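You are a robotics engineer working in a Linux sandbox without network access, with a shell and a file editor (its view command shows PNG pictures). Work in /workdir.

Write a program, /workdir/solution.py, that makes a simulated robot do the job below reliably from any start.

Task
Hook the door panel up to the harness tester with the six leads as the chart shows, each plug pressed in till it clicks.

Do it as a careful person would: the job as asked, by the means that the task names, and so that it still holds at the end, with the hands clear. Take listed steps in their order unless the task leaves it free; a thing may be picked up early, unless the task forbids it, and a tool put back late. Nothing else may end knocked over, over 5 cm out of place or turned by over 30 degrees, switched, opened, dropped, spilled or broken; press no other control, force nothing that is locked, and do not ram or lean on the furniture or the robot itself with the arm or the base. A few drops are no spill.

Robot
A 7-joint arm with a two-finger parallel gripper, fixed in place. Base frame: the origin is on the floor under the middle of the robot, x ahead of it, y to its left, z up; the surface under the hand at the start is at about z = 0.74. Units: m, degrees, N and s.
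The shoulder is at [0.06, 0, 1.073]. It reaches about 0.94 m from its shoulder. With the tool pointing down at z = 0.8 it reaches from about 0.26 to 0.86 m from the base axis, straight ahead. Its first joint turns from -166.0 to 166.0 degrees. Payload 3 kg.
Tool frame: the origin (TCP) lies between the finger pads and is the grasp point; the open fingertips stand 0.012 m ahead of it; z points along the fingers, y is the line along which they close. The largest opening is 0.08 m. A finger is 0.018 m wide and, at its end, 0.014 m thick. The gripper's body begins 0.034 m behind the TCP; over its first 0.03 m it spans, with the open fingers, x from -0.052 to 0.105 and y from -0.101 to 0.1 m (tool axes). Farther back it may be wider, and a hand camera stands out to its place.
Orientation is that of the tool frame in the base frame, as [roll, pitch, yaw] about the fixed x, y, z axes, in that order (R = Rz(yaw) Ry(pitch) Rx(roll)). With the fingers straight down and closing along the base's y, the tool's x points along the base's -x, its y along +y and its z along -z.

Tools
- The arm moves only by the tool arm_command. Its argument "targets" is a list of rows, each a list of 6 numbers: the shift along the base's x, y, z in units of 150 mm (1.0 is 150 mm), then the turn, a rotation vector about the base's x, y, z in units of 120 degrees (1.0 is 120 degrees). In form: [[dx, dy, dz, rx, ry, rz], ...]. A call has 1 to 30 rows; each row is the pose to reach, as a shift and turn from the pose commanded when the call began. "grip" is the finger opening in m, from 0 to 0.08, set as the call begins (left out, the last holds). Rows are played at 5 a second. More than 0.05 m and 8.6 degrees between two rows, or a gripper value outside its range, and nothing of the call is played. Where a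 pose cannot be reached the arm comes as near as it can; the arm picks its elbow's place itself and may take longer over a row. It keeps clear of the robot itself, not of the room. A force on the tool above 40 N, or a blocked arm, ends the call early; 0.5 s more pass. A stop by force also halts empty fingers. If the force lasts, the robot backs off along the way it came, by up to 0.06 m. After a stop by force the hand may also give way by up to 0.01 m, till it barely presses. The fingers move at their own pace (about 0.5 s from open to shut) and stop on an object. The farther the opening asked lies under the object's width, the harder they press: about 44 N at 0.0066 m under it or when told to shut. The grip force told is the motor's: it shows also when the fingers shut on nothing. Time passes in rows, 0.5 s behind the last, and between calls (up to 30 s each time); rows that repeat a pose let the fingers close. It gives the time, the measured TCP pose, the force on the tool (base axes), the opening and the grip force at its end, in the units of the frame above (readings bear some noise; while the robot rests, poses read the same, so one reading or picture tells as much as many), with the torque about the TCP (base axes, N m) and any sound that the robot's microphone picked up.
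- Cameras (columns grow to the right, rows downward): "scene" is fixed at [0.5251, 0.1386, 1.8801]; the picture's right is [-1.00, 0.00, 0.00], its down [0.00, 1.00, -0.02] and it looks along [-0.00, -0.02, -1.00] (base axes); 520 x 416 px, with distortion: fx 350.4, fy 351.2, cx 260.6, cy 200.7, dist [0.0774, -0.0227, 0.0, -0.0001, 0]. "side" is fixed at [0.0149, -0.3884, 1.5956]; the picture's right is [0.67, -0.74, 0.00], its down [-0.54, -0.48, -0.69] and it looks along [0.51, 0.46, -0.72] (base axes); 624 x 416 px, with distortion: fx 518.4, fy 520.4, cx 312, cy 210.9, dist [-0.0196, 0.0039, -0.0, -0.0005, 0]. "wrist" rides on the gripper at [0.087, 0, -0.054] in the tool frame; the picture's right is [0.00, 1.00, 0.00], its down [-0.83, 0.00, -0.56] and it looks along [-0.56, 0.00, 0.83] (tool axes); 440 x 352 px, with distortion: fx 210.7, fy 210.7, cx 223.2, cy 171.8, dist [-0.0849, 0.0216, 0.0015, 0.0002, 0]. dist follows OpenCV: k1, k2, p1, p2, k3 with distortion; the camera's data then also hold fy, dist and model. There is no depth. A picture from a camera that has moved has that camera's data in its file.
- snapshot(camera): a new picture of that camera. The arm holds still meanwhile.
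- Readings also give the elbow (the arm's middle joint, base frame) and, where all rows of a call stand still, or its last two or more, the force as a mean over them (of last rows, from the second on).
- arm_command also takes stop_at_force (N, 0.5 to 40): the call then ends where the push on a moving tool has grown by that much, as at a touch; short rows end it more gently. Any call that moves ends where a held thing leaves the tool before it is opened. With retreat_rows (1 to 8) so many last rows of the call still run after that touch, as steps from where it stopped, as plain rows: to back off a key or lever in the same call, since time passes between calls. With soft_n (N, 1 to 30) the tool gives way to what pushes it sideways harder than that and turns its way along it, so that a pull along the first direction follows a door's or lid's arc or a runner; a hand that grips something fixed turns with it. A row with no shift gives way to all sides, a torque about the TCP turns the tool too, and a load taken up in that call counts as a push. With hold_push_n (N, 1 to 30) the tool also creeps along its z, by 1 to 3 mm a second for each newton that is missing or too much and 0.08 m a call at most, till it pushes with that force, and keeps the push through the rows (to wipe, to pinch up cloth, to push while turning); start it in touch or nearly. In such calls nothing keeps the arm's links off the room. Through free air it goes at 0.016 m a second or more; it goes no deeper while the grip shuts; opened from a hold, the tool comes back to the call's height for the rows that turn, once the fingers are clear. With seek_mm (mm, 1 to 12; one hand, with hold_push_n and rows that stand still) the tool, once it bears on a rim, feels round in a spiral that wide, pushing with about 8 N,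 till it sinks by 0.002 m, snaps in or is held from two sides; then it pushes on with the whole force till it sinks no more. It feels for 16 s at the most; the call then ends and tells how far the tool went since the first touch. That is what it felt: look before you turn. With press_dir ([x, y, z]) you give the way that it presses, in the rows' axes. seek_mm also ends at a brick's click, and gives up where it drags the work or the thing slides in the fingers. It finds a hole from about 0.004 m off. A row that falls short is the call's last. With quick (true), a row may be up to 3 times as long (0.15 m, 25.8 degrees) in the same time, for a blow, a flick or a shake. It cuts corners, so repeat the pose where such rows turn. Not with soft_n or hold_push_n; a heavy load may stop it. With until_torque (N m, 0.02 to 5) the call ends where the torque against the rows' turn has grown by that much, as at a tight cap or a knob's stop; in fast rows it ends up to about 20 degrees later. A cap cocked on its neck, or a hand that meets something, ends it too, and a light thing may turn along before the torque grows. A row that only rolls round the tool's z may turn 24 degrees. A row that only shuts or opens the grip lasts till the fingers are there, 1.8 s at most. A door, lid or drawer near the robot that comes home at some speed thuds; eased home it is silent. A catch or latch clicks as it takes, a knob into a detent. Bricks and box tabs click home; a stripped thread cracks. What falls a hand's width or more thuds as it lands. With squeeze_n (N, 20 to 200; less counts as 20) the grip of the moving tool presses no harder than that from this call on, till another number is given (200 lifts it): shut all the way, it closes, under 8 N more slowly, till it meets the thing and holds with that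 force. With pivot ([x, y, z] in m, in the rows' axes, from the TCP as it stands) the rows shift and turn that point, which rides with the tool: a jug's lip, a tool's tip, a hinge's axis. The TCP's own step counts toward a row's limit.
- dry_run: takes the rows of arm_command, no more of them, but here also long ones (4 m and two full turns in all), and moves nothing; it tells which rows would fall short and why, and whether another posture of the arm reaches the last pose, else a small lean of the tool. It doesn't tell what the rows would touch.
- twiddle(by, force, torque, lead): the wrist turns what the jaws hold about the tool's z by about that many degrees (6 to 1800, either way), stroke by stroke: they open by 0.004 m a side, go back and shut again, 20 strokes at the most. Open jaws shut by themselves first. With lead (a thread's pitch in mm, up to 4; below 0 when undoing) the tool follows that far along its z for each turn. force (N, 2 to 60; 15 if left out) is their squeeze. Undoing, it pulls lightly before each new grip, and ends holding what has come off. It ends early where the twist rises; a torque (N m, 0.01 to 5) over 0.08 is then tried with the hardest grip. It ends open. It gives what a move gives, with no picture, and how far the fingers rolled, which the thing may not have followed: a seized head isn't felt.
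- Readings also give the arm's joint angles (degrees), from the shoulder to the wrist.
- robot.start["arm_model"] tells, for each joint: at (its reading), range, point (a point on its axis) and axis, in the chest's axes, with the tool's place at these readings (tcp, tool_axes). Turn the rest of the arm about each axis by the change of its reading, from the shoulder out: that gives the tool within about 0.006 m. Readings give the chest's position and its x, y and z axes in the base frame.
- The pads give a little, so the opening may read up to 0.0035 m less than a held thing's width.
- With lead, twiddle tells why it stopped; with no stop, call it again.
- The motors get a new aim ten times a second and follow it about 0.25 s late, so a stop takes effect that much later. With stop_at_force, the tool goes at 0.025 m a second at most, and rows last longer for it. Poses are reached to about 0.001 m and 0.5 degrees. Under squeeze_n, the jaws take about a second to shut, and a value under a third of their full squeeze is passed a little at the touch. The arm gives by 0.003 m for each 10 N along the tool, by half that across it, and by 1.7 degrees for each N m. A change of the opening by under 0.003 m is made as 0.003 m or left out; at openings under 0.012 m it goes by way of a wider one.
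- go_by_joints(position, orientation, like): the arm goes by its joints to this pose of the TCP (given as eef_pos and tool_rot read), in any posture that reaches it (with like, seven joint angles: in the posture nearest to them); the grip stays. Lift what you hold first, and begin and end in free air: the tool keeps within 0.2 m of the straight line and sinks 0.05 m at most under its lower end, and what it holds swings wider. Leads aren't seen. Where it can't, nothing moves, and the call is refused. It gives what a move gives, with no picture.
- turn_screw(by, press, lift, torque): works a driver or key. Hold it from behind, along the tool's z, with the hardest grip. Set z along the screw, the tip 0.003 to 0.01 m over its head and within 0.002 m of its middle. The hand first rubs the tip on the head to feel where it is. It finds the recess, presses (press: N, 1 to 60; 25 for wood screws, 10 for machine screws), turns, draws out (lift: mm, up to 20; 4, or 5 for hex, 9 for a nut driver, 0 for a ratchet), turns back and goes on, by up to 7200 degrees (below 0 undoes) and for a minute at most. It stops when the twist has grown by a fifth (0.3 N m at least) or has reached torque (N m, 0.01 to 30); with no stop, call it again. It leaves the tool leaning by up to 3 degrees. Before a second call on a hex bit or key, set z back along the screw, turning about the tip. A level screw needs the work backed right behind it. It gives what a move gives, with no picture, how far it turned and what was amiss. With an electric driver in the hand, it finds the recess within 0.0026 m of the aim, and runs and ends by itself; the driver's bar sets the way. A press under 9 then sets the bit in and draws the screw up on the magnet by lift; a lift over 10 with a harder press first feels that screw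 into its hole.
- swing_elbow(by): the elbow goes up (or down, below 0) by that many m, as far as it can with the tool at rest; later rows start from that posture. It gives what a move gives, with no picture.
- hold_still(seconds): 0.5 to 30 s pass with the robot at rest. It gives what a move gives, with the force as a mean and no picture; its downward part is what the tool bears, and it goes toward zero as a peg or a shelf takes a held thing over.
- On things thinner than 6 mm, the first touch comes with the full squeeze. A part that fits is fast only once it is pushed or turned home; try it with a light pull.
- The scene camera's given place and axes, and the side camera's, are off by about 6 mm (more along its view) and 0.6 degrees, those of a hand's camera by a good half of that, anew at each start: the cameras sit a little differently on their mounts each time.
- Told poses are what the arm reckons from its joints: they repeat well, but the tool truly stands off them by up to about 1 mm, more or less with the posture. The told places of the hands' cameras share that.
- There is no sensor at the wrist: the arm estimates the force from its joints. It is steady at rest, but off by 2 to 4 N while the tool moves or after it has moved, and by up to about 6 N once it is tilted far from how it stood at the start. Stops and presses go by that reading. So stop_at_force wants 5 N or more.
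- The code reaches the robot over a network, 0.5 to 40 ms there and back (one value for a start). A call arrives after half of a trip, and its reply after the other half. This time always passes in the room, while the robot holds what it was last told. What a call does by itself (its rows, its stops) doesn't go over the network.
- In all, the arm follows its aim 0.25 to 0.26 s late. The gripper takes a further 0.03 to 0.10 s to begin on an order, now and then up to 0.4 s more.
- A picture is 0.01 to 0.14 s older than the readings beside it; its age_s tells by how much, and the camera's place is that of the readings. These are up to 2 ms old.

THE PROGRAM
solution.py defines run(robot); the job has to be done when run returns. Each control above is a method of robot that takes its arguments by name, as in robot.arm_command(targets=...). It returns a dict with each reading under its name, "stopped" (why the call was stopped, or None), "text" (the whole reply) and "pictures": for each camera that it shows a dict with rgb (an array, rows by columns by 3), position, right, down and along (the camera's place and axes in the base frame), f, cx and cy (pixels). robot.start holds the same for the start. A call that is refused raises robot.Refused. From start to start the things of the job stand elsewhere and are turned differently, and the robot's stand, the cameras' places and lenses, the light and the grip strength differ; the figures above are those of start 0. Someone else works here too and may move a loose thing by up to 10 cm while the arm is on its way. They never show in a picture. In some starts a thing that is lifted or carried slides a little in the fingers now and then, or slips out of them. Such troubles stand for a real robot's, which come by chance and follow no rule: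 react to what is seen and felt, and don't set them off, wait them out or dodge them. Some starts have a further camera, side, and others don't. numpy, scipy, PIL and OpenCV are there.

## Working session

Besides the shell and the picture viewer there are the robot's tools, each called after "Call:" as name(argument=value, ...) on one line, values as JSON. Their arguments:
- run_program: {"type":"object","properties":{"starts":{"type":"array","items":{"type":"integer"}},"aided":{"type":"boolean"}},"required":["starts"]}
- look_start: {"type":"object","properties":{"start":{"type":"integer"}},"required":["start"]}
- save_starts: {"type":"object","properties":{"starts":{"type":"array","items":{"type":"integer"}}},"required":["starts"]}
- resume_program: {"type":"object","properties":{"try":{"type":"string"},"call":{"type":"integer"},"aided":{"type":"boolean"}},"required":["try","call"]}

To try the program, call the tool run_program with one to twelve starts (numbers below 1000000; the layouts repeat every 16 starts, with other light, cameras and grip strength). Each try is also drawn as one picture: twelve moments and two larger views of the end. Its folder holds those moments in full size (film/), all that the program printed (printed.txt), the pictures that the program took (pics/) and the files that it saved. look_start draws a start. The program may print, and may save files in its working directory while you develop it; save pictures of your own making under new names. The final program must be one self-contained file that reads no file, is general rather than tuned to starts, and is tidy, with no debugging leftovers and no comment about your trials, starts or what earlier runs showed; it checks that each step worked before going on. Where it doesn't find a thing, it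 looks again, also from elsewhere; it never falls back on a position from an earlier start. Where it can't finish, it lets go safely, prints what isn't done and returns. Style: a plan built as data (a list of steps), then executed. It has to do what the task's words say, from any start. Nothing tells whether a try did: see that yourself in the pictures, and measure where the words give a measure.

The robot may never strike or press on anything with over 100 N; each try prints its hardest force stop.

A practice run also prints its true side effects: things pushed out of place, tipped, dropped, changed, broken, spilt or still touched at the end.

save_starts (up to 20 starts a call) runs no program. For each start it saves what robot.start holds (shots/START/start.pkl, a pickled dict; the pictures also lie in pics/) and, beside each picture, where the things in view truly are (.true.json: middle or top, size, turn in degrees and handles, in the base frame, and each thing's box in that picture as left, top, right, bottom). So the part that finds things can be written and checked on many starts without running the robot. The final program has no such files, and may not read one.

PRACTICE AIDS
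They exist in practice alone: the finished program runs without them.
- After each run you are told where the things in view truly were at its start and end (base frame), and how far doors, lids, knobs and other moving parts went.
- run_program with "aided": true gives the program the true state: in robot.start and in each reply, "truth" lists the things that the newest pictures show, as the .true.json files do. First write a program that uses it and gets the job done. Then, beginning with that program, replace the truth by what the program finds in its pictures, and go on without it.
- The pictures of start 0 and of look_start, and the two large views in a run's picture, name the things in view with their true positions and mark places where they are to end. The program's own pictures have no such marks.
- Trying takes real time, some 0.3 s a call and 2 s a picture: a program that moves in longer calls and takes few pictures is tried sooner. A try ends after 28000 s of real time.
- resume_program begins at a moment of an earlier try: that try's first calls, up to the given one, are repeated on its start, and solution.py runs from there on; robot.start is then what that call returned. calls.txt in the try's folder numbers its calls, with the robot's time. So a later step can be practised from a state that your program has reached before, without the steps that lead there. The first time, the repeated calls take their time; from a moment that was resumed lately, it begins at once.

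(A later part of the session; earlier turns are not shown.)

```bash
cd /workdir && cat src/z_dev.py src/zz_run.py
```

```text
# ======== dev tail ========
import pickle, time, traceback
LOG = []
class Spy:
    def __init__(s, robot): s._r = robot; s.start = robot.start; s.n = 0; s.truth = None; s.job = None; s.clock = 0; s.Refused = robot.Refused
    def __getattr__(s, name):
        f = getattr(s._r, name)
        def call(**kw):
            r = f(**kw); s.n += 1; s.clock = r.get('clock', s.clock)
            if r.get('truth'): s.truth = r['truth']
            stack = [x.name for x in traceback.extract_stack()[:-1] if x.name not in ('call', 'wrapped', 'go', 'play', 'move', 'snap', 'view', 'run', '<module>', '_run_code', '_run_module_as_main', 'connect', 'plug_in')][-3:]
            if name in ('arm_command', 'swing_elbow', 'go_by_joints'):
                F = np.linalg.norm(r['contact_force'])
                LOG.append(dict(kind='move', n=s.n, name=name, kw={k: v for k, v in kw.items() if k != 'targets'}, rows=len(kw.get('targets', [])), stack=stack, r={k: v for k, v in r.items() if k not in ('pictures', 'truth', 'text')}))
                if r['stopped'] or r.get('heard') or F > 9:
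                    note('   call', s.n, '/'.join(stack), 'F', np.round(r['contact_force']).astype(int).tolist(), (r['stopped'] or '')[:70], r.get('heard', ''), np.round(np.array(r.get('the tool went since the first touch', [])) * 1000, 1).tolist())
            if name == 'snapshot':
                a = s.job.arm
                p = dict(r['pictures'][kw['camera']]); p['rgb'] = np.asarray(p['rgb'], np.uint8)
                LOG.append(dict(kind='pic', n=s.n, cam=kw['camera'], pic=p, truth=r.get('truth'), pose=a.pose, opening=a.state['opening'], stack=stack))
            return r
        return call
NOTES = []
def note(*a):
    NOTES.append(' '.join(str(x) for x in a))
    with open('notes.txt', 'a') as f: f.write(NOTES[-1] + '\n')
def print(*a): note('!!', *a)
def wrap_method(name, after, before=None):
    f = getattr(Job, name)
    def wrapped(self, *a, **k):
        if before: before(self, *a, **k)
        r = f(self, *a, **k)
        if after: after(self, r, *a, **k)
        return r
    setattr(Job, name, wrapped)
def true_hold(job, colour):
    for t in job.robot.truth or []:
        if t['name'] == colour + ' plug':
            c = apply(inverse(job.arm.pose), t['centre'])
            if np.linalg.norm(c) < 0.035: return c, t.get('tilt')
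_fit_hold = fit_hold
FITS = []
def fit_hold(*a):
    r = _fit_hold(*a); FITS.append((r[0], r[1], a[4])); return r
def after_measure(job, pic, colour, *a, **k):
    h = job.hold; c = apply(h.pose, Z * 0.005); ax = job.arm.pose[:3, :3] @ h.pose[:3, 2]; g = FITS[-1][2]
    LOG.append(dict(kind='hold', n=job.robot.n, hold=(h.middle, h.angle, h.wide), guess=(g.middle, g.angle, g.wide), colour=colour))
    t = true_hold(job, colour)
    note('  hold@%d' % job.robot.n, '%s %.0f w%d' % (np.round(h.middle * 1000, 1).tolist(), h.angle, h.wide), 'guess %s %.0f' % (np.round(g.middle[[0, 2]] * 1000).tolist(), g.angle), 'match %.2f %.2f' % (FITS[-2][0], FITS[-1][0]),
         '| err %s tilt %.0f true %s' % (np.round((c - t[0]) * 1000, 1).tolist(), angle_between(ax, -Z), t[1]) if t else '')
wrap_method('measure', after_measure)
def after_grasp(job, r, plugs, *a, **k):
    pose, hold, opening, plug = r; P = inverse(job.bench.top) @ plug
    LOG.append(dict(kind='plugs', n=job.robot.n, plugs=plugs, chosen=plug, pose=pose))
    c = apply(plug, Z * 0.005); err = [c - t['centre'] for t in job.robot.truth or [] if t['name'].endswith('plug') and np.linalg.norm(c - t['centre']) < 0.02]
    note('  grasp@%d' % job.robot.n, 'plug', np.round(P[:3, 3], 3).tolist(), 'r %.2f' % np.linalg.norm(plug[:2, 3]), 'head %.0f pitch %.0f xup %.2f' % (heading(P[:3, 2]), 90 - angle_between(plug[:3, 2], Z), abs(plug[2, 0])), '| ang %d w%d' % (hold.angle, hold.wide), 'lean %.0f open %.0f' % (angle_between(pose[:3, 2], -Z), opening * 1000), 'of', len(plugs), 'err', np.round(np.array(err[:1]) * 1000, 1).tolist())
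wrap_method('best_grasp', after_grasp)
def dump_state(job, tag):
    b = job.bench
    LOG.append(dict(kind='state', n=job.robot.n, tag=tag, seated={(k[0].name, k[1]): v for k, v in b.seated.items()}, last_seen=dict(job.last_seen), litter={k: np.float16(v) for k, v in b.litter.items()}))
def before_plug(job, colour, box, index):
    dump_state(job, (colour, box.name, index))
    note('==', colour, box.name, index + 1, 'call', job.robot.n, 't %.0f' % job.robot.clock, 'q', np.round(job.arm.state['joint angles']).astype(int).tolist())
wrap_method('plug_in', None, before_plug)
def finish(job):
    b = job.bench
    pickle.dump(dict(log=LOG, corr=job.arm.correction, balance=job.balance, wiring=job.wiring, bench=b and (b.tester.place, b.panel.place, b.chart)), open('log.pkl', 'wb'))
def restore(job, rundir, call):
    D = pickle.load(open('/workdir/runs/%s/log.pkl' % rundir, 'rb'))
    job.arm.correction, job.balance, job.wiring = D['corr'], D['balance'], D['wiring']
    b = job.bench = Bench(Box('tester', *D['bench'][0]), Box('panel', *D['bench'][1]), D['bench'][2])
    e = [e for e in D['log'] if e['kind'] == 'state' and e['n'] <= call][-1]
    b.seated = {(getattr(b, k[0]), k[1]): v for k, v in e['seated'].items()}
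    job.last_seen = dict(e['last_seen']); b.litter = {k: np.float32(v) for k, v in e['litter'].items()}
    job.robot.n = call
def run(robot):
    spy = Spy(robot); job = spy.job = Job(spy); t0 = time.process_time()
    try:
        job.survey(); job.scan_table()
        order = job.lead_order()
        note([r[0] for r in order], {k: np.round(apply(inverse(job.bench.top), v)[:2], 2).tolist() for k, v in job.last_seen.items()})
        for colour, t, p in order:
            try:
                job.connect(colour, job.bench.panel, p)
                job.connect(colour, job.bench.tester, t)
            except Trouble as trouble:
                note('!!!! gave up', colour, trouble)
        mid = (job.bench.tester.place[:3] + job.bench.panel.place[:3]) / 2
        for x in (-0.08, 0.08): job.look_at(mid + job.bench.panel.pose[:3, 0] * x, 0.27)
    except Exception:
        note('!!!!', traceback.format_exc()[-900:])
    for cam in robot.start['pictures']: job.arm.snap(cam)
    note('END seated', len(job.bench.seated) if job.bench else 0, 't %.0f' % spy.clock, 'cpu %.0f' % (time.process_time() - t0))
    finish(job)
```

```bash
cd /workdir && sed -n 125,190p src/g_job.py; cat show.py endpics.py; ls runs | tail -20
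```

```text
                return
            except Trouble as trouble:
                print(f"{trouble}; looking from elsewhere")
        raise Trouble("the chart could not be read")

    def sockets_of(self, colour):
        return [(box, index) for (box, index), other in self.bench.seated.items() if other == colour]

    def loose_plugs(self, colour, around, reach):
        """The unplugged plugs of this colour in the newest views."""
        seated = [box.sockets[index] + Z * LONG / 2 for box, index in self.sockets_of(colour)]
        plugs = [pose for _, pose in find_plugs(self.views, colour, around, reach)
                 if all(np.linalg.norm(pose[:3, 3] - place) > 0.025 for place in seated)][:2 - len(seated)]
        if plugs:
            self.last_seen[colour] = np.mean([pose[:3, 3] for pose in plugs
                                              if np.linalg.norm((pose - plugs[0])[:3, 3]) < 0.12], 0)
        return plugs

    def scan_table(self):
        """Note where the leads lie."""
        for side in (1, -1):
            place = apply(self.bench.top, (0.3 * side, 0.07, 0))
            self.look_at(place, 0.36)
            for colour, _, _ in self.wiring:
                if colour not in self.last_seen:
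                    self.loose_plugs(colour, place, 0.27)

    def locate(self, colour):
        """Look for the loose plugs of a lead: where they were, then all over the table."""
        places = [apply(self.bench.top, (x, y, 0)) for x, y in
                  ((-0.3, 0.07), (0.3, 0.07), (0, 0.03), (-0.45, 0), (0.45, 0), (-0.25, 0.2), (0.25, 0.2))]
        if colour in self.last_seen:
            places.sort(key=lambda place: np.linalg.norm(place - self.last_seen[colour]))
            places.insert(0, None)
        for place in places:
            try:
                if place is not None:
                    self.look_at(place, 0.36)
                    if not self.loose_plugs(colour, place, 0.27):
                        continue
                for _ in range(2):
                    place = self.last_seen[colour]
                    self.look_at(place, 0.23, (0, 40, -40)[len(self.tried) % 3])
                    plugs = self.loose_plugs(colour, place, 0.15)
                    if not plugs or np.linalg.norm(self.last_seen[colour] - place) < 0.06:
                        break
                if plugs:
                    return plugs
            except Trouble as trouble:
                print(f"{trouble}; looking from elsewhere")
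        raise Trouble(f"no loose {colour} plug was found")

    # ------------------------------------------------------------ picking a plug up

    def grasps(self, plug, narrow_cost):
        """Ways to take a plug, as (cost, (tool pose, hold, opening, plug))."""
        clutter = [(view.picture, view.clutter()) for view in self.views]
        for wide, flip, angle, roll, skew in itertools.product(
                (True, False), (0, 180), range(-90, 91, 10), (0, -12, 12, -22, 22, -34, 34), (0, -14, 14)):
            hold = Hold((0.002 * np.sign(angle), 0, 0.004) + turn(Y, angle)[:, 2] * 0.003, angle, wide)
            pose = (plug @ frame(rotation=turn(Z, flip + roll)) @ inverse(hold.pose)
                    @ frame(rotation=turn(Z, skew)))
            lean = angle_between(pose[:3, 2], -Z)
            if lean > 42:
                continue
            opening = hold.width + 0.009 + 0.0002 * abs(roll) + 0.0004 * abs(skew)
# usage: show.py rundir from_call to_call [cols scale]   -> v/show.png
from dev import *
d=glob.glob('runs/'+sys.argv[1])[0]; a,b=int(sys.argv[2]),int(sys.argv[3])
cols=int(sys.argv[4]) if len(sys.argv)>4 else 4; sc=float(sys.argv[5]) if len(sys.argv)>5 else 1.0
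only=sys.argv[6] if len(sys.argv)>6 else None
D=pickle.load(open(d+'/log.pkl','rb')); L=D['log']; ims=[]
for i,e in enumerate(L):
    if e['kind']!='pic' or not a<=e['n']<=b: continue
    if only and not any(o in ' '.join(e['stack']+[e['cam']]) for o in only.split(',')): continue
    p=Picture(e['pic'],D['corr'] if e['cam']=='wrist' else np.eye(4))
    im=cv2.resize(p.rgb[...,::-1].astype(np.uint8),None,fx=sc,fy=sc,interpolation=cv2.INTER_CUBIC)
    for f in L[i+1:i+6]:
        if f['kind']=='hold' and f['n']==e['n']: draw(im,p,e['pose']@Hold(*f['hold']).pose,sc)
        if f['kind']=='plugs' and f['n']-e['n']<=2:
            for T in f['plugs']: draw(im,p,T,sc)
    cv2.putText(im,'%d %s'%(e['n'],' '.join(s for s in e['stack'] if s not in('snap','view','run'))[-40:]),(3,12),0,0.45,(0,255,255),1); ims.append(im)
mont(ims,'v/show.png',cols,1); print(len(ims))
# usage: endpics.py run [cam filter]  -> last wrist look pictures of each start
from dev import *
ims=[]
for d in sorted(glob.glob('runs/%s_*'%sys.argv[1])):
    D=pickle.load(open(d+'/log.pkl','rb')); P=[e for e in D['log'] if e['kind']=='pic' and e['cam']=='wrist']
    for e in P[-4:-2]:
        im=np.ascontiguousarray(e['pic']['rgb'][...,::-1]); cv2.putText(im,d[5:],(3,12),0,0.45,(0,255,255),1); ims.append(im)
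mont(ims,'v/end.png',4,1)
005_start0
006_start0
007_start0
008_start0
009_start0
010_start1
010_start10
010_start12
010_start4
011_start0
011_start10
012_start10
013_start10
014_start10
015_start0
015_start1
015_start10
015_start12
015_start7
015_start9
```

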